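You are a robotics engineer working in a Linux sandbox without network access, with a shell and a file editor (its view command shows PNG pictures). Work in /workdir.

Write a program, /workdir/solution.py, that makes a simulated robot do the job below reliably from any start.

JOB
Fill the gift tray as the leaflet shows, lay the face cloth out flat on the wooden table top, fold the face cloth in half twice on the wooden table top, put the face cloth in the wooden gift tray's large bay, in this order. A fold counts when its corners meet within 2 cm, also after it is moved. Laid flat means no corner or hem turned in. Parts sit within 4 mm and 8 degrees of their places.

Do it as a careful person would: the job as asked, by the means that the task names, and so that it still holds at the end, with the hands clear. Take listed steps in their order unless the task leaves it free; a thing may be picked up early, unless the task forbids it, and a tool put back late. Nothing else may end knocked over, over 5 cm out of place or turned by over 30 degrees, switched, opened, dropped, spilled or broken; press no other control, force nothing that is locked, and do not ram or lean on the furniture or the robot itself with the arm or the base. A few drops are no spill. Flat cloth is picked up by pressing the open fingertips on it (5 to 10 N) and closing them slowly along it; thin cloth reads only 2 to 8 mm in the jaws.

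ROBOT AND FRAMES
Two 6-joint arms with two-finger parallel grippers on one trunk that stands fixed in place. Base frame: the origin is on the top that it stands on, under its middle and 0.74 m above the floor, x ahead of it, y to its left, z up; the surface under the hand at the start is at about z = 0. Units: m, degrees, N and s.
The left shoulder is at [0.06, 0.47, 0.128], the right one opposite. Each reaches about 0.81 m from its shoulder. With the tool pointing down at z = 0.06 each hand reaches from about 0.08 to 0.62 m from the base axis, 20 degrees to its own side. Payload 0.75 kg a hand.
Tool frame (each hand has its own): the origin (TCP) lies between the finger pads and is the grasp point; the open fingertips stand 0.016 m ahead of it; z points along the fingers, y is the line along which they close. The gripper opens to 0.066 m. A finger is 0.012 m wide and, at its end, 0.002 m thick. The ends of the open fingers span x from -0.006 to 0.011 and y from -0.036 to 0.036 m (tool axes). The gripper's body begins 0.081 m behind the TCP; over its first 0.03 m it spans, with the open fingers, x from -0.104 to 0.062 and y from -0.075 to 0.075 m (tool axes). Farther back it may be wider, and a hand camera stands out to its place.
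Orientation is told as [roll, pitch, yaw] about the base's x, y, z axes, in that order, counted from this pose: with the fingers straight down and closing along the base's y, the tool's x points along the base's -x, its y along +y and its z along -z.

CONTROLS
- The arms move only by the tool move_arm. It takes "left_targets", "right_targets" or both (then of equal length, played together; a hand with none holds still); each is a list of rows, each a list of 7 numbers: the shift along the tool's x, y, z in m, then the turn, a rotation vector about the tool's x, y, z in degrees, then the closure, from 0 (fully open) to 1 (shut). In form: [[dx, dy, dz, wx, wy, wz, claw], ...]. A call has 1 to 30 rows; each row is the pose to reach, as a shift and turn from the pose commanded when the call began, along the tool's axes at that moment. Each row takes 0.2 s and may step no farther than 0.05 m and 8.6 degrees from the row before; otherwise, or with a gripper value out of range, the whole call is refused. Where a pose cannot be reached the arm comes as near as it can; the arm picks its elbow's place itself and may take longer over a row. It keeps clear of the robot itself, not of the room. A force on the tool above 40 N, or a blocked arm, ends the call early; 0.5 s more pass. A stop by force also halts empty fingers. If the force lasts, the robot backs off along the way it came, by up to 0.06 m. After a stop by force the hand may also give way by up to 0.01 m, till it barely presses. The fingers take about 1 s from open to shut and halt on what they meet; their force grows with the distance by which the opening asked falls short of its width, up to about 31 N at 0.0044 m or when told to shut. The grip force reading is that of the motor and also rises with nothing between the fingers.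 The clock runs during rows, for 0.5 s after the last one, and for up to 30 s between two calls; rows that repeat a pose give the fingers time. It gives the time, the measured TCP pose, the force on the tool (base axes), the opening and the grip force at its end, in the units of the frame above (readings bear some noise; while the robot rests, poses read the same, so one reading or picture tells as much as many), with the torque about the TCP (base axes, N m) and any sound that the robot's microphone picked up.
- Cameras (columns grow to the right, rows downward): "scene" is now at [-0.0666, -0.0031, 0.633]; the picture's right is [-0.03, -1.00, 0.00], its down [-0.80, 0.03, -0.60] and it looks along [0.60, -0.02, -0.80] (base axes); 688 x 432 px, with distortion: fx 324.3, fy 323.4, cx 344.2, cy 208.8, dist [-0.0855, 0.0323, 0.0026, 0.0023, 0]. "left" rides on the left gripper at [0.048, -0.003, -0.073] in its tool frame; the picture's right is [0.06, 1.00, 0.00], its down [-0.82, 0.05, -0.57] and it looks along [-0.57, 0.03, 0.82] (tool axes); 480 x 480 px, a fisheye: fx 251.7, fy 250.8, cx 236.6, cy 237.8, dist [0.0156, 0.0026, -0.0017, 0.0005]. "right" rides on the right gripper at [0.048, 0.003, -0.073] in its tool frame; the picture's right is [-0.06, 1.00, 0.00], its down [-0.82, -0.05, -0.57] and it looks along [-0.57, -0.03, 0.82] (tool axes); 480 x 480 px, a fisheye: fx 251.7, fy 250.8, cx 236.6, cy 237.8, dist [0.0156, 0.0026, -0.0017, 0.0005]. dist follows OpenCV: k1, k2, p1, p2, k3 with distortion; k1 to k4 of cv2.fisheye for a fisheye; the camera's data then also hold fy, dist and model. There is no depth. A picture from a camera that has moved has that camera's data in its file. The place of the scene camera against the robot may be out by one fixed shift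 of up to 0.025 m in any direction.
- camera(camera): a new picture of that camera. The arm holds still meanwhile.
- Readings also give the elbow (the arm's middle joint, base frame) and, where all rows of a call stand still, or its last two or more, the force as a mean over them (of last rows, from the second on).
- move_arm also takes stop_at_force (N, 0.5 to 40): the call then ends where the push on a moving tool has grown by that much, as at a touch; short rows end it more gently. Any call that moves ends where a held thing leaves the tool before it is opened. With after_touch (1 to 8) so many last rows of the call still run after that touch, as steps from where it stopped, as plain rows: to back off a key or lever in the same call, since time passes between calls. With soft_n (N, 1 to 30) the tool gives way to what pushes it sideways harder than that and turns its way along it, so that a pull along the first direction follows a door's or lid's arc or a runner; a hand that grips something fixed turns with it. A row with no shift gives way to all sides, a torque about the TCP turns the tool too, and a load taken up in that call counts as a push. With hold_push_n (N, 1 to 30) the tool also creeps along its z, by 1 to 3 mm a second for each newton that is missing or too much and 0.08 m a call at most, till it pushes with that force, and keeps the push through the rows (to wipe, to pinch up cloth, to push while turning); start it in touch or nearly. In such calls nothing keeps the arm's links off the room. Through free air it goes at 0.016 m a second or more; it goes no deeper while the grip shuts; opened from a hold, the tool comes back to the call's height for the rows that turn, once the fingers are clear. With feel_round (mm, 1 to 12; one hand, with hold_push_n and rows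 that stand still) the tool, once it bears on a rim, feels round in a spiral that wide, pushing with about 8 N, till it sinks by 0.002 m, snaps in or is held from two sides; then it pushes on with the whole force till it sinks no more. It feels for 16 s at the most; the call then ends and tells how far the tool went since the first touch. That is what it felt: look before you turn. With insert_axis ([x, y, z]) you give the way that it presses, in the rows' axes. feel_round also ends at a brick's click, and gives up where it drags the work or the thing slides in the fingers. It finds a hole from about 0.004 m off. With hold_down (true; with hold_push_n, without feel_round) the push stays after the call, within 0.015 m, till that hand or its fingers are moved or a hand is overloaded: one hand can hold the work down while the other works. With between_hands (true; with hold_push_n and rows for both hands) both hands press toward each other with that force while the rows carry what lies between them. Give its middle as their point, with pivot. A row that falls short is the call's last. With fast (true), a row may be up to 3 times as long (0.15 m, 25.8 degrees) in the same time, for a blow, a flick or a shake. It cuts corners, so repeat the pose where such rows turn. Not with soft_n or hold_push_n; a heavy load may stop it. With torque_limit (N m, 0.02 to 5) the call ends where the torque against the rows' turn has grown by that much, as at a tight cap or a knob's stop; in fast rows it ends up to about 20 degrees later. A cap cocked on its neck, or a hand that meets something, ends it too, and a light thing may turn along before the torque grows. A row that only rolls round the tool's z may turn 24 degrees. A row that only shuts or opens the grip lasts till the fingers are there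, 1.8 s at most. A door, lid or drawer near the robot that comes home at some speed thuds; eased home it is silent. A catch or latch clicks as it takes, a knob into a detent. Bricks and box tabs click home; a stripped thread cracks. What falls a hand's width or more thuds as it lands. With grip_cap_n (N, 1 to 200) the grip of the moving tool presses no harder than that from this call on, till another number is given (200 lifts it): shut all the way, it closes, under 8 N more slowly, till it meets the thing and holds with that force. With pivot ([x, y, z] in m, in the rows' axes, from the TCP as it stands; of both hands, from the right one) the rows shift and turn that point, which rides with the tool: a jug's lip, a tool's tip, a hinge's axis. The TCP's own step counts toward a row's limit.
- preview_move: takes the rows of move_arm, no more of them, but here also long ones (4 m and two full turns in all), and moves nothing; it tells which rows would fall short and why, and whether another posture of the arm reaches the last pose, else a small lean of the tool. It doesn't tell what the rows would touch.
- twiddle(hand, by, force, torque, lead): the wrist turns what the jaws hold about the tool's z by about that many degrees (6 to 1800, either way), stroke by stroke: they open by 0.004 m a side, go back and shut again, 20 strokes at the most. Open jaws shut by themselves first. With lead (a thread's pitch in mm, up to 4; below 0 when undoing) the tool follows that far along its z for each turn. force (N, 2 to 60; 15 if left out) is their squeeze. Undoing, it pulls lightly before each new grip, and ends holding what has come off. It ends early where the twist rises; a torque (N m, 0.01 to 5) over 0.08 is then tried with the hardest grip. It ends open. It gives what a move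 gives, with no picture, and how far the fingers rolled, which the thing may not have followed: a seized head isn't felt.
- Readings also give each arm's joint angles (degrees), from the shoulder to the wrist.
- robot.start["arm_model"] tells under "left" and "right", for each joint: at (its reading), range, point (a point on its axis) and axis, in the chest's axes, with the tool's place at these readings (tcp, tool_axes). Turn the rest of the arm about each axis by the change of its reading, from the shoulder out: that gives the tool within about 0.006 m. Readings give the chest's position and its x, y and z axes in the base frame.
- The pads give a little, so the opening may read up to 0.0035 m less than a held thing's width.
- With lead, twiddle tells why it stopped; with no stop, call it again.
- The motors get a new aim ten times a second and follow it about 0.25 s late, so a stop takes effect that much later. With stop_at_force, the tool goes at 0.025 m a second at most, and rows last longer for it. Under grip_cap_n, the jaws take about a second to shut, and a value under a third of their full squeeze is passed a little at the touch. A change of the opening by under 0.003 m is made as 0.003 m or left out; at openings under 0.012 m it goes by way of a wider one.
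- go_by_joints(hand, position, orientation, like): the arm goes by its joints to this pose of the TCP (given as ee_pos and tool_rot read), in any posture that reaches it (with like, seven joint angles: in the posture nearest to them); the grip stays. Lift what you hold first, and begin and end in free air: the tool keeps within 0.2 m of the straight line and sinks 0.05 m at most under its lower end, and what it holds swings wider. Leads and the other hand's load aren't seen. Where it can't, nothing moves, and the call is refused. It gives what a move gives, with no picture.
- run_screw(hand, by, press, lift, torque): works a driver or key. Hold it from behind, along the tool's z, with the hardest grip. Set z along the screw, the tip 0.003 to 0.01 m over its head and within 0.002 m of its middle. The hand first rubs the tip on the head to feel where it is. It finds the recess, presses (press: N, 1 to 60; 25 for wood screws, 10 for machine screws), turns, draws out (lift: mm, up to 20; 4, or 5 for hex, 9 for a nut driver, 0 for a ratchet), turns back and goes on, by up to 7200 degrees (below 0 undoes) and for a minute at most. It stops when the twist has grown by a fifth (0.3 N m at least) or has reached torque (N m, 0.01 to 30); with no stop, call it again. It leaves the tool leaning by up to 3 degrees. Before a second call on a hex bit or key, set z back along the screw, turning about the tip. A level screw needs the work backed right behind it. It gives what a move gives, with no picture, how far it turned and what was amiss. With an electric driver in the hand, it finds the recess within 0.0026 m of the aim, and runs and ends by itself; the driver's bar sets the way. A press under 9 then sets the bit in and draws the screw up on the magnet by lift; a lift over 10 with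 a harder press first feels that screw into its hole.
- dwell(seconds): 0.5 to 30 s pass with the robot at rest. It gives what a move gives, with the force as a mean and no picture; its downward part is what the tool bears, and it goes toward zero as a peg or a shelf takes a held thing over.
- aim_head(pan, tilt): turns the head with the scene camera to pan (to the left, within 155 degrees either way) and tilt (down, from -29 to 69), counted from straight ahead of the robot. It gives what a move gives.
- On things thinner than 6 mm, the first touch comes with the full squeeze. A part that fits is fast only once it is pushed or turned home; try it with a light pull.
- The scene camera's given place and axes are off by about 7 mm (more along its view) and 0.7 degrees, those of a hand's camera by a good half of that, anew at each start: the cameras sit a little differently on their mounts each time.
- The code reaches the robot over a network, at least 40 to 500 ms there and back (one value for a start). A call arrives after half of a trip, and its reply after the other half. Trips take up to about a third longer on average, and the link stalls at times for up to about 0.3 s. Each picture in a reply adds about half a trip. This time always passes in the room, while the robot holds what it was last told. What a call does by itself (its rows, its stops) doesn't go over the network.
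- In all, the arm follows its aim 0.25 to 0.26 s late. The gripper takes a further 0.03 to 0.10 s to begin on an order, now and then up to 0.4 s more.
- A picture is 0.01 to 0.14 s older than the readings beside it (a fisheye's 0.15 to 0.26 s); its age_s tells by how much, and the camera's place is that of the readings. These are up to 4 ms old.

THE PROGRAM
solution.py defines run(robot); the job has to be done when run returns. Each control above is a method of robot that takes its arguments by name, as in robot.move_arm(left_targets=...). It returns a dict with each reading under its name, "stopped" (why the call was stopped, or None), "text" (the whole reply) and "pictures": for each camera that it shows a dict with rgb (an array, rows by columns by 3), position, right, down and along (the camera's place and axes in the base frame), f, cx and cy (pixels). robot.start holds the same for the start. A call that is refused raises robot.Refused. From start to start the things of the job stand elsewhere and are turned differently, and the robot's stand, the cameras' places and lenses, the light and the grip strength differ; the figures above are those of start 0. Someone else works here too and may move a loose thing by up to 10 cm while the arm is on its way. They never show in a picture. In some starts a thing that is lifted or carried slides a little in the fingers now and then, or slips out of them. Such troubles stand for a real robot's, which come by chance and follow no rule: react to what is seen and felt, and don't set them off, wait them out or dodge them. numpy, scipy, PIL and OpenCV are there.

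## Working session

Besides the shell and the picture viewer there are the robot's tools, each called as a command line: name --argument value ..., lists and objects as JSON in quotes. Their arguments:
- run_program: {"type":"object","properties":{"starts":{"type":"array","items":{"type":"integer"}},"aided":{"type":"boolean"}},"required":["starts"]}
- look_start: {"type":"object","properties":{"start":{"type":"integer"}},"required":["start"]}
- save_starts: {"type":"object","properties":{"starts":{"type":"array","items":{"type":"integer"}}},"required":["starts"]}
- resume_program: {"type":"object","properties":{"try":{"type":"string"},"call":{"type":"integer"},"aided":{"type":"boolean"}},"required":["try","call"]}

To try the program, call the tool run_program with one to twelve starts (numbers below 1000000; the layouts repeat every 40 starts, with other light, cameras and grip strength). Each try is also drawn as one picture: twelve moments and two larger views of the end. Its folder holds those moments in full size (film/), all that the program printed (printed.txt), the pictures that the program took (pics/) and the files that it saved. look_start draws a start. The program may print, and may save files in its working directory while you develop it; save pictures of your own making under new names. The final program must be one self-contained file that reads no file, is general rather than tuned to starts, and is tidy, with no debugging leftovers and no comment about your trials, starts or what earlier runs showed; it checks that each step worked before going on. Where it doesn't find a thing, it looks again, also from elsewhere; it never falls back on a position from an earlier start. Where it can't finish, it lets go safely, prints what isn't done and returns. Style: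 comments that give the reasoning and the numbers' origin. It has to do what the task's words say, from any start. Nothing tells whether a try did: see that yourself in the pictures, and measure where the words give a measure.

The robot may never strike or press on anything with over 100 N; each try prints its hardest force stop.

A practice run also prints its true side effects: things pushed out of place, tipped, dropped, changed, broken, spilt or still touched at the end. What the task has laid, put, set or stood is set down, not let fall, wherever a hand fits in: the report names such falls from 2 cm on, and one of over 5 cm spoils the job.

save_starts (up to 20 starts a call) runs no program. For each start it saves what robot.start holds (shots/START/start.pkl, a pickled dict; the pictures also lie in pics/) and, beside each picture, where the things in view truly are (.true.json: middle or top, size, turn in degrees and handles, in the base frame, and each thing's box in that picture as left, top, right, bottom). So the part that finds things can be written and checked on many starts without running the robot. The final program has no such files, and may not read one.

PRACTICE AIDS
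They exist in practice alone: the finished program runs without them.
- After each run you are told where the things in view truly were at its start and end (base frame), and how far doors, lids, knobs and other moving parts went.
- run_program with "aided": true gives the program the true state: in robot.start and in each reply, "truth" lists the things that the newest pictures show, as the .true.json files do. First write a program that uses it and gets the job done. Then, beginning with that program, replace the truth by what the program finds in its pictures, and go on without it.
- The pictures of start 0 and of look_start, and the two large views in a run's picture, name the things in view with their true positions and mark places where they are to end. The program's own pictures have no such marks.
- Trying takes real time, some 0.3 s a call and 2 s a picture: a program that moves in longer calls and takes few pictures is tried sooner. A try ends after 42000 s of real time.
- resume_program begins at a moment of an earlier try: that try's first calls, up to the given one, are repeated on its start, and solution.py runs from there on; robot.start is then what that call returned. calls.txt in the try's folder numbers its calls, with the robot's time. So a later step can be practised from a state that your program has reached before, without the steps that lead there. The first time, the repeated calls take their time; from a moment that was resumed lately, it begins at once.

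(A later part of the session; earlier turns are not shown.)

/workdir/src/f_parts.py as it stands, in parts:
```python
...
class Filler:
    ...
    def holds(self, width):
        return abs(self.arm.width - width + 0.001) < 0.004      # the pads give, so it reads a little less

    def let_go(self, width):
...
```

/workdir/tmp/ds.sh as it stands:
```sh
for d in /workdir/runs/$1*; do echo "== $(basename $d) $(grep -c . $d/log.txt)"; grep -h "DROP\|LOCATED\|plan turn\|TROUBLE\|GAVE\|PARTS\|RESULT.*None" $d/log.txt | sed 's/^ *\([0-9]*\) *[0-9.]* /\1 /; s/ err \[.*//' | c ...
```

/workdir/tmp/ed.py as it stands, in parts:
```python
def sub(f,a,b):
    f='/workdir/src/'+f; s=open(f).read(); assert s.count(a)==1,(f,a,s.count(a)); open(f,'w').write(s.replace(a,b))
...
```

run_program --starts '[66,71,75,78]' --aided true

```text
start 66: the program ran to its end; ended at 270 s after 222 calls; force stops 0; side effects: none; picture: runs/090_start66/film.png
truly, at the start (base frame, m): wooden gift tray middle [0.316, 0.34, 0.018], turned -90.0 degrees; slatted soap dish middle [0.486, 0.435, 0.024], turned -90.0 degrees; blossom bath soap middle [0.486, 0.345, 0.021], turned -90.0 degrees; hand balm tin middle [0.434, 0.561, 0.017], turned -109.0 degrees; face cloth middle [0.471, -0.47, 0.007], its own corners [[0.464, -0.521, 0.008], [0.639, -0.595, 0.024], [0.384, -0.453, 0.008], [0.335, -0.322, 0.003]], 62% lying open; wooden table top top [0.346, 0.02, 0.0], turned -90.0 degrees; wooden gift tray's large bay top [0.316, 0.387, 0.006], turned -90.0 degrees; gift board middle [0.486, 0.35, 0.004], turned -90.0 degrees
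truly, at the end (base frame, m): wooden gift tray middle [0.316, 0.341, 0.018], turned -90.0 degrees; slatted soap dish middle [0.351, 0.242, 0.022], turned -90.0 degrees; blossom bath soap middle [0.35, 0.243, 0.045], turned -90.0 degrees; hand balm tin middle [0.26, 0.241, 0.023], turned -97.0 degrees; face cloth middle [0.471, -0.47, 0.007], its own corners [[0.464, -0.521, 0.008], [0.639, -0.595, 0.024], [0.384, -0.453, 0.008], [0.335, -0.322, 0.003]], 62% lying open; wooden table top top [0.346, 0.02, 0.0], turned -90.0 degrees; wooden gift tray's large bay top [0.316, 0.388, 0.006], turned -90.0 degrees; gift board middle [0.486, 0.35, 0.004], turned -90.0 degrees; bath gift leaflet middle [0.648, 0.448, 0.133], turned -90.0 degrees; microwave door middle [0.346, -0.904, 0.311], turned to 0.0 degrees (shut 0.0, open 100.0)
truly, parts that move: microwave door turns from 0 (shut) to 100 (open) degrees: 0 at the start, 0 to 0 on the way, 0 at the end

start 71: the program ran to its end; ended at 726 s after 367 calls; force stops 0; side effects: none; picture: runs/090_start71/film.png
truly, at the start (base frame, m): wooden gift tray middle [0.31, 0.438, 0.018], turned -91.0 degrees; slatted soap dish middle [0.486, 0.535, 0.024], turned -90.0 degrees; blossom bath soap middle [0.485, 0.409, 0.021], turned 80.0 degrees; hand balm tin middle [0.467, 0.294, 0.021], turned -165.0 degrees; face cloth middle [0.471, -0.375, 0.007], its own corners [[0.458, -0.426, 0.008], [0.622, -0.521, 0.024], [0.387, -0.348, 0.008], [0.355, -0.211, 0.003]], 62% lying open; wooden table top top [0.346, 0.12, 0.0], turned -90.0 degrees; wooden gift tray's large bay top [0.311, 0.485, 0.006], turned -91.0 degrees; gift board middle [0.486, 0.45, 0.004], turned -90.0 degrees; bath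 gift leaflet middle [0.636, 0.55, 0.133], turned -90.0 degrees
truly, at the end (base frame, m): wooden gift tray middle [0.31, 0.437, 0.018], turned -91.0 degrees; slatted soap dish middle [0.344, 0.336, 0.022], turned -91.0 degrees; blossom bath soap middle [0.344, 0.335, 0.045], turned 89.0 degrees; hand balm tin middle [0.252, 0.339, 0.023], turned -100.0 degrees; face cloth middle [0.471, -0.375, 0.007], its own corners [[0.458, -0.426, 0.008], [0.622, -0.521, 0.024], [0.387, -0.348, 0.008], [0.355, -0.211, 0.003]], 62% lying open; wooden table top top [0.346, 0.12, 0.0], turned -90.0 degrees; wooden gift tray's large bay top [0.311, 0.484, 0.006], turned -91.0 degrees; microwave door middle [0.346, -0.804, 0.311], turned to 0.0 degrees (shut 0.0, open 100.0); gift board middle [0.486, 0.45, 0.004], turned -90.0 degrees; bath gift leaflet middle [0.636, 0.55, 0.133], turned -90.0 degrees; top left sink unit drawer middle [0.375, -0.891, 0.047], slid to 0.0 (shut 0.0, open 0.475)
truly, parts that move: microwave door turns from 0 (shut) to 100 (open) degrees: 0 at the start, 0 to 0 on the way, 0 at the end; top left sink unit drawer slides from 0 (shut) to 475 (open) mm: 0 at the start, 0 to 0 on the way, 0 at the end

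start 75: the program ran to its end; ended at 886 s after 362 calls; force stops 0; side effects: none; picture: runs/090_start75/film.png
truly, at the start (base frame, m): wooden gift tray middle [0.311, 0.374, 0.018], turned 92.0 degrees; slatted soap dish middle [0.486, 0.535, 0.024], turned -90.0 degrees; blossom bath soap middle [0.486, 0.445, 0.021], turned -90.0 degrees; hand balm tin middle [0.475, 0.38, 0.025], turned 170.0 degrees; face cloth middle [0.414, -0.384, 0.007], its own corners [[0.399, -0.434, 0.008], [0.559, -0.535, 0.024], [0.33, -0.354, 0.008], [0.304, -0.216, 0.003]], 62% lying open; wooden table top top [0.346, 0.12, 0.0], turned -90.0 degrees; wooden gift tray's large bay top [0.313, 0.327, 0.006], turned 92.0 degrees; gift board middle [0.486, 0.45, 0.004], turned -90.0 degrees; bath gift leaflet middle [0.649, 0.556, 0.133], turned -89.0 degrees
truly, at the end (base frame, m): wooden gift tray middle [0.311, 0.374, 0.018], turned 92.0 degrees; slatted soap dish middle [0.397, 0.567, 0.02], turned -75.0 degrees; blossom bath soap middle [0.486, 0.445, 0.021], turned -90.0 degrees; hand balm tin middle [0.475, 0.38, 0.025], turned 170.0 degrees; face cloth middle [0.414, -0.384, 0.007], its own corners [[0.399, -0.434, 0.008], [0.559, -0.535, 0.024], [0.33, -0.354, 0.008], [0.304, -0.216, 0.003]], 62% lying open; wooden table top top [0.346, 0.12, 0.0], turned -90.0 degrees; wooden gift tray's large bay top [0.313, 0.327, 0.006], turned 92.0 degrees; microwave door middle [0.346, -0.804, 0.311], turned to 0.0 degrees (shut 0.0, open 100.0); gift board middle [0.486, 0.45, 0.004], turned -90.0 degrees; bath gift leaflet middle [0.649, 0.556, 0.133], turned -89.0 degrees
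truly, parts that move: microwave door turns from 0 (shut) to 100 (open) degrees: 0 at the start, 0 to 0 on the way, 0 at the end; top left sink unit drawer slides from 0 (shut) to 475 (open) mm: 0 at the start, 0 to 0 on the way, 0 at the end
Trying again, since the left hand cannot reach [0.4  0.57 0.12]
Trying again, since the left hand cannot reach [0.4  0.57 0.12]

start 78: the program ran to its end; ended at 423 s after 273 calls; force stops 0; side effects: none; picture: runs/090_start78/film.png
truly, at the start (base frame, m): wooden gift tray middle [0.316, 0.44, 0.018], turned -90.0 degrees; slatted soap dish middle [0.486, 0.535, 0.024], turned -90.0 degrees; blossom bath soap middle [0.486, 0.445, 0.021], turned -90.0 degrees; hand balm tin middle [0.476, 0.376, 0.025], turned 140.0 degrees; face cloth middle [0.479, -0.377, 0.007], its own corners [[0.459, -0.425, 0.008], [0.608, -0.541, 0.024], [0.399, -0.338, 0.008], [0.386, -0.198, 0.003]], 62% lying open; wooden table top top [0.346, 0.12, 0.0], turned -90.0 degrees; wooden gift tray's large bay top [0.316, 0.487, 0.006], turned -90.0 degrees; microwave door middle [0.346, -0.804, 0.311], turned to 0.0 degrees (shut 0.0, open 100.0); gift board middle [0.486, 0.45, 0.004], turned -90.0 degrees
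truly, at the end (base frame, m): wooden gift tray middle [0.32, 0.44, 0.018], turned -90.0 degrees; slatted soap dish middle [0.358, 0.339, 0.022], turned 90.0 degrees; blossom bath soap middle [0.36, 0.34, 0.045], turned -89.0 degrees; hand balm tin middle [0.265, 0.339, 0.023], turned 160.0 degrees; face cloth middle [0.479, -0.377, 0.007], its own corners [[0.459, -0.425, 0.008], [0.608, -0.541, 0.024], [0.399, -0.338, 0.008], [0.386, -0.198, 0.003]], 62% lying open; wooden table top top [0.346, 0.12, 0.0], turned -90.0 degrees; wooden gift tray's large bay top [0.32, 0.487, 0.006], turned -90.0 degrees; microwave door middle [0.346, -0.804, 0.311], turned to 0.0 degrees (shut 0.0, open 100.0); gift board middle [0.486, 0.45, 0.004], turned -90.0 degrees; bath gift leaflet middle [0.636, 0.55, 0.133], turned -90.0 degrees
truly, parts that move: microwave door turns from 0 (shut) to 100 (open) degrees: 0 at the start, 0 to 0 on the way, 0 at the end; top left sink unit drawer slides from 0 (shut) to 475 (open) mm: 0 at the start, 0 to 0 on the way, 0 at the end
```

```bash
cd /workdir; sh tmp/ds.sh 090_start75;  sh tmp/ds.sh 090_start78; grep -n "" runs/090_start75/log.txt | sed -n 100,150p | cut -c1-150
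```

```text
== 090_start75 371
54 DROP soap dish
66 LOCATED soap dish 0.78 4 [408.6 576.9 30.7] tilt 86 /89
66 plan turn soap dish cost 1.33+0.02 tilt 86 tool tilt 40 w 0.032 end lean 47 [0.26 0.03]
89 LOCATED soap dish 0.79 4 [407.3 576.5 32.2] tilt 86 /90
89 plan turn soap dish cost 2.08+0.04 tilt 86 tool tilt 4 w 0.032 end lean -5 [0.26 0.03]
110 LOCATED soap dish 0.77 4 [407.6 576.5 31.6] tilt 85 /90
110 plan turn soap dish cost 1.34+0.03 tilt 85 tool tilt 40 w 0.032 end lean 44 [0.26 0.03]
136 LOCATED soap dish 0.74 4 [406.8 575.8 31.6] tilt 87 /90
136 plan turn soap dish cost 2.15+0.31 tilt 87 tool tilt 20 w 0.032 end lean -14 [0.26 0.03]
136 TROUBLE the left hand cannot reach [0.4  0.57 0.12]
149 LOCATED soap dish 0.78 4 [407.3 576.4 31.8] tilt 87 /90
149 plan turn soap dish cost 2.81+0.00 tilt 87 tool tilt 40 w 0.032 end lean 46 [0.26 0.03]
172 LOCATED soap dish 0.78 4 [407.2 573.9 31.9] tilt 89 /90
172 plan turn soap dish cost 2.78+0.11 tilt 89 tool tilt 40 w 0.032 end lean 45 [0.26 0.03]
197 LOCATED soap dish 0.75 4 [406.4 571.7 31.2] tilt 86 /90
197 plan turn soap dish cost 2.21+0.15 tilt 86 tool tilt 20 w 0.032 end lean -25 [0.26 0.03]
216 LOCATED soap dish 0.71 4 [406.3 570.3 29.7] tilt 87 /90
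216 plan turn soap dish cost 2.06+0.42 tilt 87 tool tilt 3 w 0.032 end lean 5 [0.26 0.03]
216 TROUBLE the left hand cannot reach [0.4  0.57 0.12]
229 LOCATED soap dish 0.74 4 [405.8 570.3 31.5] tilt 85 /90
229 plan turn soap dish cost 2.18+0.35 tilt 85 tool tilt 20 w 0.032 end lean 15 [0.26 0.03]
248 LOCATED soap dish 0.73 4 [405.6 571.6 31.9] tilt 88 /92
248 plan turn soap dish cost 2.16+0.12 tilt 88 tool tilt 20 w 0.032 end lean -25 [0.26 0.03]
268 LOCATED soap dish 0.75 4 [405.1 570.1 31.2] tilt 86 /90
268 plan turn soap dish cost 2.09+0.43 tilt 86 tool tilt 4 w 0.032 end lean 6 [0.26 0.03]
288 LOCATED soap dish 0.72 4 [406.1 570.1 31.5] tilt 90 /92
288 plan turn soap dish cost 2.77+0.43 tilt 90 tool tilt 50 w 0.032 end lean -37 [0.26 0.03]
310 LOCATED soap dish 0.69 4 [404.6 567.8 32.0] tilt 91 /93
310 plan turn soap dish cost 2.78+0.21 tilt 91 tool tilt 40 w 0.032 end lean 48 [0.26 0.03]
330 LOCATED soap dish 0.71 4 [401.5 569.8 31.0] tilt 88 /93
330 plan turn soap dish cost 1.29+0.02 tilt 88 tool tilt 40 w 0.032 end lean 46 [0.26 0.03]
350 LOCATED soap dish 0.71 4 [398.9 572.0 30.7] tilt 88 /94
350 plan turn soap dish cost 1.30+0.16 tilt 88 tool tilt 50 w 0.032 end lean -36 [0.26 0.03]
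359 GAVE UP not in its place: the soap dish, the soap, the tin
362 PARTS  dish [89.9 -129 20] y13 t7 soap [-35.2 -213.7 21] y-2 t0 tin [-99.7 -108.1 25] y78 t0
== 090_start78 271
48 DROP soap dish
60 LOCATED soap dish 0.78 4 [363.7 445.7 34.7] tilt 26 /22
60 plan turn soap dish cost 0.29+0.02 tilt 26 tool tilt 12 w 0.0555 end lean -23 [0.26 0.03]
89 LOCATED soap dish 0.78 4 [263.3 25.8 19.0] tilt 6 /0
167 DROP tin
179 LOCATED tin 0.79 4 [258.1 425.4 22.1] tilt 177 /180
179 plan turn tin cost 1.30+0.37 tilt 177 tool tilt 50 w 0.046 end lean -39 [0.26 0.03]
211 LOCATED tin 0.82 4 [255.9 21.7 22.7] tilt 91 /88
211 plan turn tin cost 0.28+0.06 tilt 91 tool tilt 40 w 0.046 end lean 51 [0.26 0.03]
242 LOCATED tin 0.59 4 [254.5 29.3 17.7] tilt 1 /0
273 PARTS  dish [1 1.7 22] y0 t0 soap [-0 3.7 45] y1 t0 tin [1 1 23] y70 t0
100:108 220.4    l 19 aim [432.3 518.8 125.0] err [-0.9 -0.3 0.1](-0.0 0.2 0.0) w 0.0660 
101:110 221.8     print 0.106 facing 0.53 clear 1.00
102:110 221.8     print 0.037 facing 0.36 clear 1.00
103:110 221.8 LOCATED soap dish 0.77 4 [407.6 576.5 31.6] tilt 85 /90 err [1.0 1.4 -1.4]
104:110 221.8 plan turn soap dish cost 1.34+0.03 tilt 85 tool tilt 40 w 0.032 end lean 44 [0.26 0.03]
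105:111 235.5    l 30 aim [415.7 576.4 110.1] err [0.6 -1.0 -0.2](-0.1 -0.2 0.1) w 0.0479 
106:112 236.6    l 1 aim [415.7 576.4 95.2] err [0.6 -1.1 -1.1](-0.3 -0.2 -0.1) w 0.0479 
107:113 237.7    l 1 aim [415.7 576.4 95.2] err [-1.0 -0.2 -1.1](0.2 0.4 0.2) w 0.0479 
108:114 238.8    l 1 aim [415.7 576.4 95.2] err [0.8 -0.4 -1.3](-0.2 -0.0 0.1) w 0.0479 
109:115 239.9    l 1 aim [415.7 576.4 95.2] err [-0.3 0.1 -2.2](-0.1 0.3 0.1) w 0.0479 
110:116 241.1    l 1 aim [415.7 576.4 95.2] err [-0.7 0.6 -1.2](0.3 0.3 -0.0) w 0.0479 
111:117 244.7    l 12 aim [415.7 576.4 36.5] err [1.7 -1.1 3.3](-0.3 -0.9 -0.2) w 0.0479 
112:120 250.1    l 5 aim [416.5 575.4 88.0] err [-0.3 0.5 -4.5](0.1 0.9 0.0) w 0.0432 
113:121 253.4    l 12 aim [403.5 576.4 125.0] err [0.2 0.1 3.5](0.0 -0.5 0.1) w 0.0432 
114:122 254.5    l 1 aim [403.5 576.4 125.0] err [-0.2 0.5 2.0](0.2 -0.4 -0.0) w 0.0432 
115:123 255.6    l 1 aim [403.5 576.4 125.0] err [-0.9 -0.2 1.7](0.2 -0.2 -0.0) w 0.0432 
116:124 256.7    l 1 aim [403.5 576.4 125.0] err [-0.4 0.0 0.2](0.0 0.0 -0.0) w 0.0432 
117:125 258.6    l 5 aim [310.0 600.0 240.0] err [1.7 -0.3 1.2](-0.1 -0.1 -0.0) w 0.0432 
118:126 259.7    l rejoin aim [310.0 600.0 240.0] err [0.3 0.6 2.8](0.3 -0.3 -0.1) w 0.0432 
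119:127 259.7    seek tray 0.78 [-0.0 -0.0 0.0](-0.0 0.0 -0.0)
120:127 259.7 wall 0.790
121:127 259.7 find soap dish 0.41 [426.1 585.4 7.6]
122:127 259.7 find soap 0.92 [493.5 452.9 -0.8]
123:127 259.7 find tin 0.76 [481.8 385.6 -0.2]
124:127 259.7 locate soap dish [400.1 576.3] ['[396.3 567.8]']
125:128 266.4    l 17 aim [400.2 627.7 125.0] err [0.8 -0.1 1.9](0.0 -0.4 0.2) w 0.0660 
126:131 273.1    l 19 aim [338.7 551.0 125.0] err [0.4 1.6 0.8](0.5 -0.2 -0.4) w 0.0660 
127:134 280.0    l 19 aim [431.7 519.4 125.0] err [0.3 -0.5 0.1](-0.1 0.1 0.1) w 0.0660 
128:136 281.4     print 0.136 facing 0.50 clear 1.00
129:136 281.4     print 0.042 facing 0.40 clear 1.00
130:136 281.4 LOCATED soap dish 0.74 4 [406.8 575.8 31.6] tilt 87 /90 err [0.3 0.7 -1.4]
131:136 281.4 plan turn soap dish cost 2.15+0.31 tilt 87 tool tilt 20 w 0.032 end lean -14 [0.26 0.03]
132:136 281.4 TROUBLE the left hand cannot reach [0.4  0.57 0.12]
133:138 294.3    l 21 aim [310.0 600.0 240.0] err [-0.2 0.8 1.5](0.4 -0.1 0.2) w 0.0660 
134:139 295.4    l rejoin aim [310.0 600.0 240.0] err [-0.5 0.5 0.7](0.1 -0.1 -0.1) w 0.0660 
135:140 295.4    seek tray 0.79 [0.0 -0.0 0.0](0.0 -0.0 0.0)
136:140 295.4 wall 0.790
137:140 295.4 find soap dish 0.38 [426.4 585.4 7.7]
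138:140 295.4 find soap 0.92 [493.3 452.7 -0.6]
139:140 295.4 find tin 0.76 [481.7 385.7 -0.3]
140:140 295.4 locate soap dish [433.8 516.5] ['[396.3 567.9]', '[326.7 503.0]', '[226.3 497.1]']
141:141 301.7    l 17 aim [400.2 627.7 125.0] err [0.2 1.1 0.3](-0.2 -0.1 0.3) w 0.0660 
142:144 308.5    l 19 aim [338.7 551.1 125.0] err [1.0 1.6 0.6](0.3 0.0 -0.6) w 0.0660 
143:147 315.2    l 19 aim [431.7 519.5 125.0] err [-1.3 -2.8 -0.1](-0.1 0.1 0.3) w 0.0660 
144:149 316.7     print 0.055 facing 0.41 clear 1.00
145:149 316.7     print 0.127 facing 0.51 clear 1.00
146:149 316.7 LOCATED soap dish 0.78 4 [407.3 576.4 31.8] tilt 87 /90 err [0.7 1.3 -1.2]
147:149 316.7 plan turn soap dish cost 2.81+0.00 tilt 87 tool tilt 40 w 0.032 end lean 46 [0.26 0.03]
148:150 329.7    l 30 aim [415.4 577.0 93.9] err [1.6 -1.2 -0.9](-0.0 -0.5 -0.1) w 0.0490 
149:151 330.8    l 1 aim [415.4 577.0 93.9] err [0.7 -0.6 -2.2](0.2 -0.3 -0.2) w 0.0490 
150:152 331.9    l 1 aim [415.4 577.0 93.9] err [-1.1 -1.2 -0.6](-0.1 0.4 -0.0) w 0.0490 
```

```bash
cd /workdir/tmp; python3 - <<'E'
from ed import *
sub('f_parts.py',"""        return abs(self.arm.width - width + 0.001) < 0.004      # the pads give, so it reads a little less
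""","""        return -0.007 < self.arm.width - width < 0.003      # the pads give, and they may miss the dish's feet
""")
E
cd ..; python3 build.py dev; cat tmp/fs.py; cat src/g_outline.py
```

```text
import sys,re,glob,numpy as np,ast
# fs.py run... : fold statistics in the cloth's own frame
def rel(l):
    m=re.search(r'REL (\w+) (\[\[.*?\]\]) \[(.*?)\]',l); c3=np.array([float(x) for x in m[3].split()]); return np.vstack([np.array(ast.literal_eval(m[2]))+c3,c3])
def f(v): return '('+','.join('%3.0f'%x for x in v)+')'
A={k:[] for k in ('f1L','f1R','e2','c1','st','end')}
for run in sys.argv[1:]:
  for d in sorted(glob.glob('/workdir/runs/%s*/log.txt'%run)):
    L=open(d).read().split('\n'); R={}; W={}; stage=None; N={}
    for l in L:
        if ' REL ' in l:
            t=l.split(' REL ')[1].split()[0]; R[t]=rel(l)
            if t.startswith('step'): stage=t; W[t]=[]
        if ' pinched ' in l and ' w ' in l and stage: W[stage].append(float(l.split(' w ')[1].split()[0])*1000)
        if 'NOTE' in l and stage: N.setdefault(stage,[]).append(l.split('NOTE')[1].strip())
    o=d.split('/')[-2].replace('_start','/').ljust(8)
    if 'step1' in R:
        C=R['step1']; y=(C[3]-C[0])[:2]; y/=np.linalg.norm(y); M=np.array([[y[1],-y[0]],y])
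        a,b=M@(C[2]-C[3])[:2],M@(C[1]-C[0])[:2]; A['f1L'].append(a); A['f1R'].append(b)
        o+=' F1 w%s L%s R%s'%(f(W.get('step0',[])),f(a),f(b))
        if 'step0' in R and 'laid1' in R: o+=' drift%s'%f([(M@(C[k]-R['laid1'][k])[:2])[0] for k in (3,0)])
        if 'step2' in R:
            C=R['step2']; e=[M@(C[k]-C[3])[:2] for k in range(3)]; A['e2'].append(e[0]); A['c1'].append(e[1]); mx=lambda C:max(np.linalg.norm((p-q)[:2]) for p in C for q in C)
            o+=' | F2 w%s c0%s c1%s c2%s max %2.0f'%(f(W['step1']),*map(f,e),mx(C))
            if 'end' in R:
                E=R['end']*(-1 if int(run[:3]) in (80,81) else 1); A['st'].append((E[0]-E[3])[:2]-e[0]); A['end'].append([mx(C),mx(E)]); o+=' | ST w%s d0%s d2%s max %2.0f'%(f(W['step2']),f((E[0]-E[3])[:2]-e[0]),f((E[2]-E[3])[:2]-e[2]),mx(E))
    print(o,' '.join('; '.join(v) for v in N.values()),' '.join(l.split('TROUBLE')[1][:40] for l in L if 'TROUBLE' in l)[:90])
print(' '.join('%s %s+-%s'%(k,f(np.mean(v,0)),f(np.std(v,0))) for k,v in A.items() if v))
from f_parts import *
# ----------------------------------------------------------------------------
# Seeing the cloth: its outline on the table, its corners and edges.
# ----------------------------------------------------------------------------
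SIDE = 0.300        # of the square cloth
LAYER = 0.006       # height that each layer adds


def line_through(points):
    """Middle, direction (first point to last) and largest deviation of the best line."""
    middle = points.mean(0)
    direction = np.linalg.svd(points - middle, full_matrices=False)[2][0]
    direction = direction * np.sign(direction @ (points[-1] - points[0]) + 1e-12)
    return middle, direction, np.abs((points - middle) @ left_of(direction)).max()


def left_of(v):
    return vec(-v[1], v[0])


def crossing(first, second):
    (a, u, _), (b, v, _) = first, second
    return a + u * ((b - a) @ left_of(v)) / (u @ left_of(v) + 1e-12)


class Corner:
    """A convex corner.  Going round counter-clockwise, one edge comes in and one goes out."""

    def __init__(self, coming, going):
        self.xy = crossing(coming, going)
        self.edges = going[1], -coming[1]               # both pointing away from it
        self.inward = unit(going[1] - coming[1])
        self.angle = wrap(heading(self.edges[1]) - heading(self.edges[0]))
        self.rough = coming[2] + going[2]

    def inside(self, depth):
        return self.xy + depth * self.inward


class Outline:
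    """The cloth's footprint as one picture shows it, for cloth between the heights z0 and z1.

    Only the part within `reach` of `around`, along x and y, is traced.
    """
    STEP = 0.002

    def __init__(self, view, z0=0.0, z1=LAYER, around=(0.3, 0.0), reach=0.8):
        count, labels, stats, _ = cv2.connectedComponentsWithStats(
            cv2.morphologyEx(view.mask(is_purple), cv2.MORPH_OPEN, np.ones((3, 3))))
        if count < 2 or stats[1:, 4].max() < 300:
            raise Trouble('the face cloth is not in sight')
        patch = (labels == 1 + stats[1:, 4].argmax()).astype(np.uint8)
        # Blue over green is +0.28 on the cloth and -0.17 on wood, in sun or shade; the edge lies half way.
        green, blue = view.rgb[..., 1], view.rgb[..., 2]
        purple = np.where(cv2.dilate(patch, np.ones((5, 5))), (blue - green) / (blue + green + 20) - 0.05, -0.2)
        pixels = np.stack(np.meshgrid(*map(np.arange, patch.shape[::-1])), -1)
        # The hand is black, or grey where it shines; so is the cloth's rim in the shade, but only as a thin line.
        soft = cv2.blur(view.rgb, (3, 3))
        hand = (soft.max(-1) < np.where(soft[..., 0] - soft[..., 2] < 16, 110, 62)) & (patch == 0)
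        hand = cv2.morphologyEx(hand.astype(np.uint8), cv2.MORPH_OPEN, np.ones((5, 5)))
        for model, T in view.fingers:       # a finger can also mirror the table
            for solid in model.solids:
                vertices = view.project(apply(T, np.vstack([solid.low, solid.high])))
                cv2.fillConvexPoly(hand, cv2.convexHull(vertices.astype(np.int32)), 1)
        hidden = cv2.dilate(hand | ~view.shows(pixels, 2), np.ones((9, 9)))
        # The silhouette is the footprint smeared along the line of sight; what the views
        # of it on the lowest and the highest level have in common is the footprint.
        spots = view.on_level(pixels[patch > 0][::7], z0)[:, :2]
        origin, end = np.clip([spots.min(0) - 0.02, spots.max(0) + 0.02], vec(*around) - reach, vec(*around) + reach)
        if min(end - origin) < 0.02:
            raise Trouble('the face cloth is not where it was')
        grid = origin + 0.001 * np.stack(np.meshgrid(*map(np.arange, (end - origin) / 0.001)), -1)
        levels = [view.project(np.dstack([grid, np.full(grid.shape[:2], z)])) for z in (z0, z1)]
        inside = np.min([view.sample(level, purple.astype(np.float32)) for level in levels], 0) > 0
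        contours = cv2.findContours(inside.astype(np.uint8), cv2.RETR_EXTERNAL, cv2.CHAIN_APPROX_NONE)[0]
        if not contours:
            raise Trouble('the face cloth is not in sight')
        contour = max(contours, key=cv2.contourArea)
        self.area = cv2.contourArea(contour) * 1e-6
        ring = contour[::int(np.sign(cv2.contourArea(contour, True))) or 1, 0]
        ring = origin + 0.001 * np.mean([np.roll(ring, k, 0) for k in range(-2, 3)], 0)
        run = np.r_[0, np.cumsum(np.linalg.norm(np.diff(ring, axis=0), axis=1))]
        self.points = np.column_stack([np.interp(np.arange(0, run[-1], self.STEP), run, c) for c in ring.T])
        seen = view.project(np.column_stack([self.points, np.full(len(self.points), (z0 + z1) / 2)]))
        # It isn't the cloth's own edge where a finger or a border cuts it off.
        self.clear = (view.sample(seen[None], hidden)[0] == 0) & (np.abs(self.points - around).max(1) < reach - 0.003)
        self.view, self.top, self.middle = view, z1, self.points.mean(0)
        self.corners = self.find_corners()

    def stretch(self, start, near, far):
        """The line through the outline between two distances from point `start`; None if it is hidden."""
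        ks = (start + np.arange(round(near / self.STEP), round(far / self.STEP) + 1)) % len(self.points)
        return line_through(self.points[ks[self.clear[ks]]]) if self.clear[ks].mean() > 0.6 else None

    def find_corners(self):
        """Corners of about a right angle, judged by the edges from 8 to 50 mm away."""
        before, after = (np.roll(self.points, k, 0) - self.points for k in (12, -12))
        bend = np.sum(unit(before) * unit(after), 1)
        corners = []
        for i in np.flatnonzero((bend > -0.5) & (bend >= np.max([np.roll(bend, k) for k in range(-12, 13)], 0))):
            coming, going = self.stretch(i, -0.05, -0.008), self.stretch(i, 0.008, 0.05)
            if coming and going:
                corner = Corner(coming, going)
                if 60 < corner.angle < 115 and np.linalg.norm(corner.xy - self.points[i]) < 0.012:
                    corners.append(corner)
        return corners

    def rectangle(self, depth, width, within):
        """Its corners, counter-clockwise from the near left one, if it is a rectangle of about that size."""
        box = cv2.boxPoints(cv2.minAreaRect(self.points.astype(np.float32)))
        count = len(self.points)
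        marks = sorted(np.linalg.norm(self.points - corner, axis=1).argmin() for corner in box)
        spans = [np.arange(a + 4, b - 3) % count for a, b in zip(marks, marks[1:] + [marks[0] + count])]
        if min(map(len, spans)) < 10:
            return None
        lines = [line_through(self.points[span]) for span in spans]
        corners = np.array([crossing(lines[i - 1], lines[i]) for i in range(4)])
        corners = np.roll(corners, -(corners @ (-1, 1)).argmax(), 0)
        sides = np.linalg.norm(np.roll(corners, -1, 0) - corners, axis=1)
        log('  rectangle', mm(sides), 'stray', mm([line[2] for line in lines]), mm(corners[0]), '%.0f' % heading(corners[0] - corners[1]))  #dbg
        fits = np.abs(sides - (width, depth) * 2).max() < within and max(line[2] for line in lines) < within
        return corners if fits else None

    def corner_near(self, xy):
        near = [c for c in self.corners if np.linalg.norm(c.xy - xy) < 0.03]
        if not near:
            raise Trouble("the face cloth's corner is not where it was")
        return min(near, key=lambda c: np.linalg.norm(c.xy - xy))

    def distance_from(self, other):
        """How near the other outline four fifths of this one's clear points are."""
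        gaps = np.linalg.norm(self.points[self.clear, None] - other.points, axis=2).min(1)
        return np.percentile(gaps, 80) if len(gaps) else np.inf

    def deviation(self, a, b):
        """How far the outline strays at most from the straight edge between two points."""
        way = a + np.linspace(0.05, 0.95, 30)[:, None] * (b - a)
        return np.linalg.norm(way[:, None] - self.points, axis=2).min(1).max()

    def extent(self, origin, direction, within):
        """How far the outline reaches from `origin` along `direction`, in a strip of half-width `within`."""
        along, across = (self.points - origin) @ direction, (self.points - origin) @ left_of(direction)
        strip = (np.abs(across) < within) & (along > 0)
        if (strip & self.clear).sum() < within / self.STEP:
            raise Trouble("the face cloth's edge is hidden")
        return np.median(along[strip & self.clear])

    def is_rolled(self, corners):
        """Whether a hem lies rolled back on top of the folded cloth, whose corners are given.

        A roll's flank changes the brightness by a sixth or more within 6 mm, smooth cloth by a twenty-fifth.
        """
        u, v = np.meshgrid(np.linspace(0.2, 0.8, 90), np.linspace(0.1, 0.7, 90))
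        grid = corners[0] + u[..., None] * (corners[1] - corners[0]) + v[..., None] * (corners[3] - corners[0])
        light = np.log(self.view.sample(self.view.project(np.dstack([grid, np.full(u.shape, self.top)]))).sum(-1) + 1)
        light = cv2.GaussianBlur(light, (0, 0), 1.5, sigmaY=4)
        log('  rolled %.2f' % np.median(np.abs(light[:, 6:] - light[:, :-6]).max(1)))  #dbg
        return np.median(np.abs(light[:, 6:] - light[:, :-6]).max(1)) > 0.09
```

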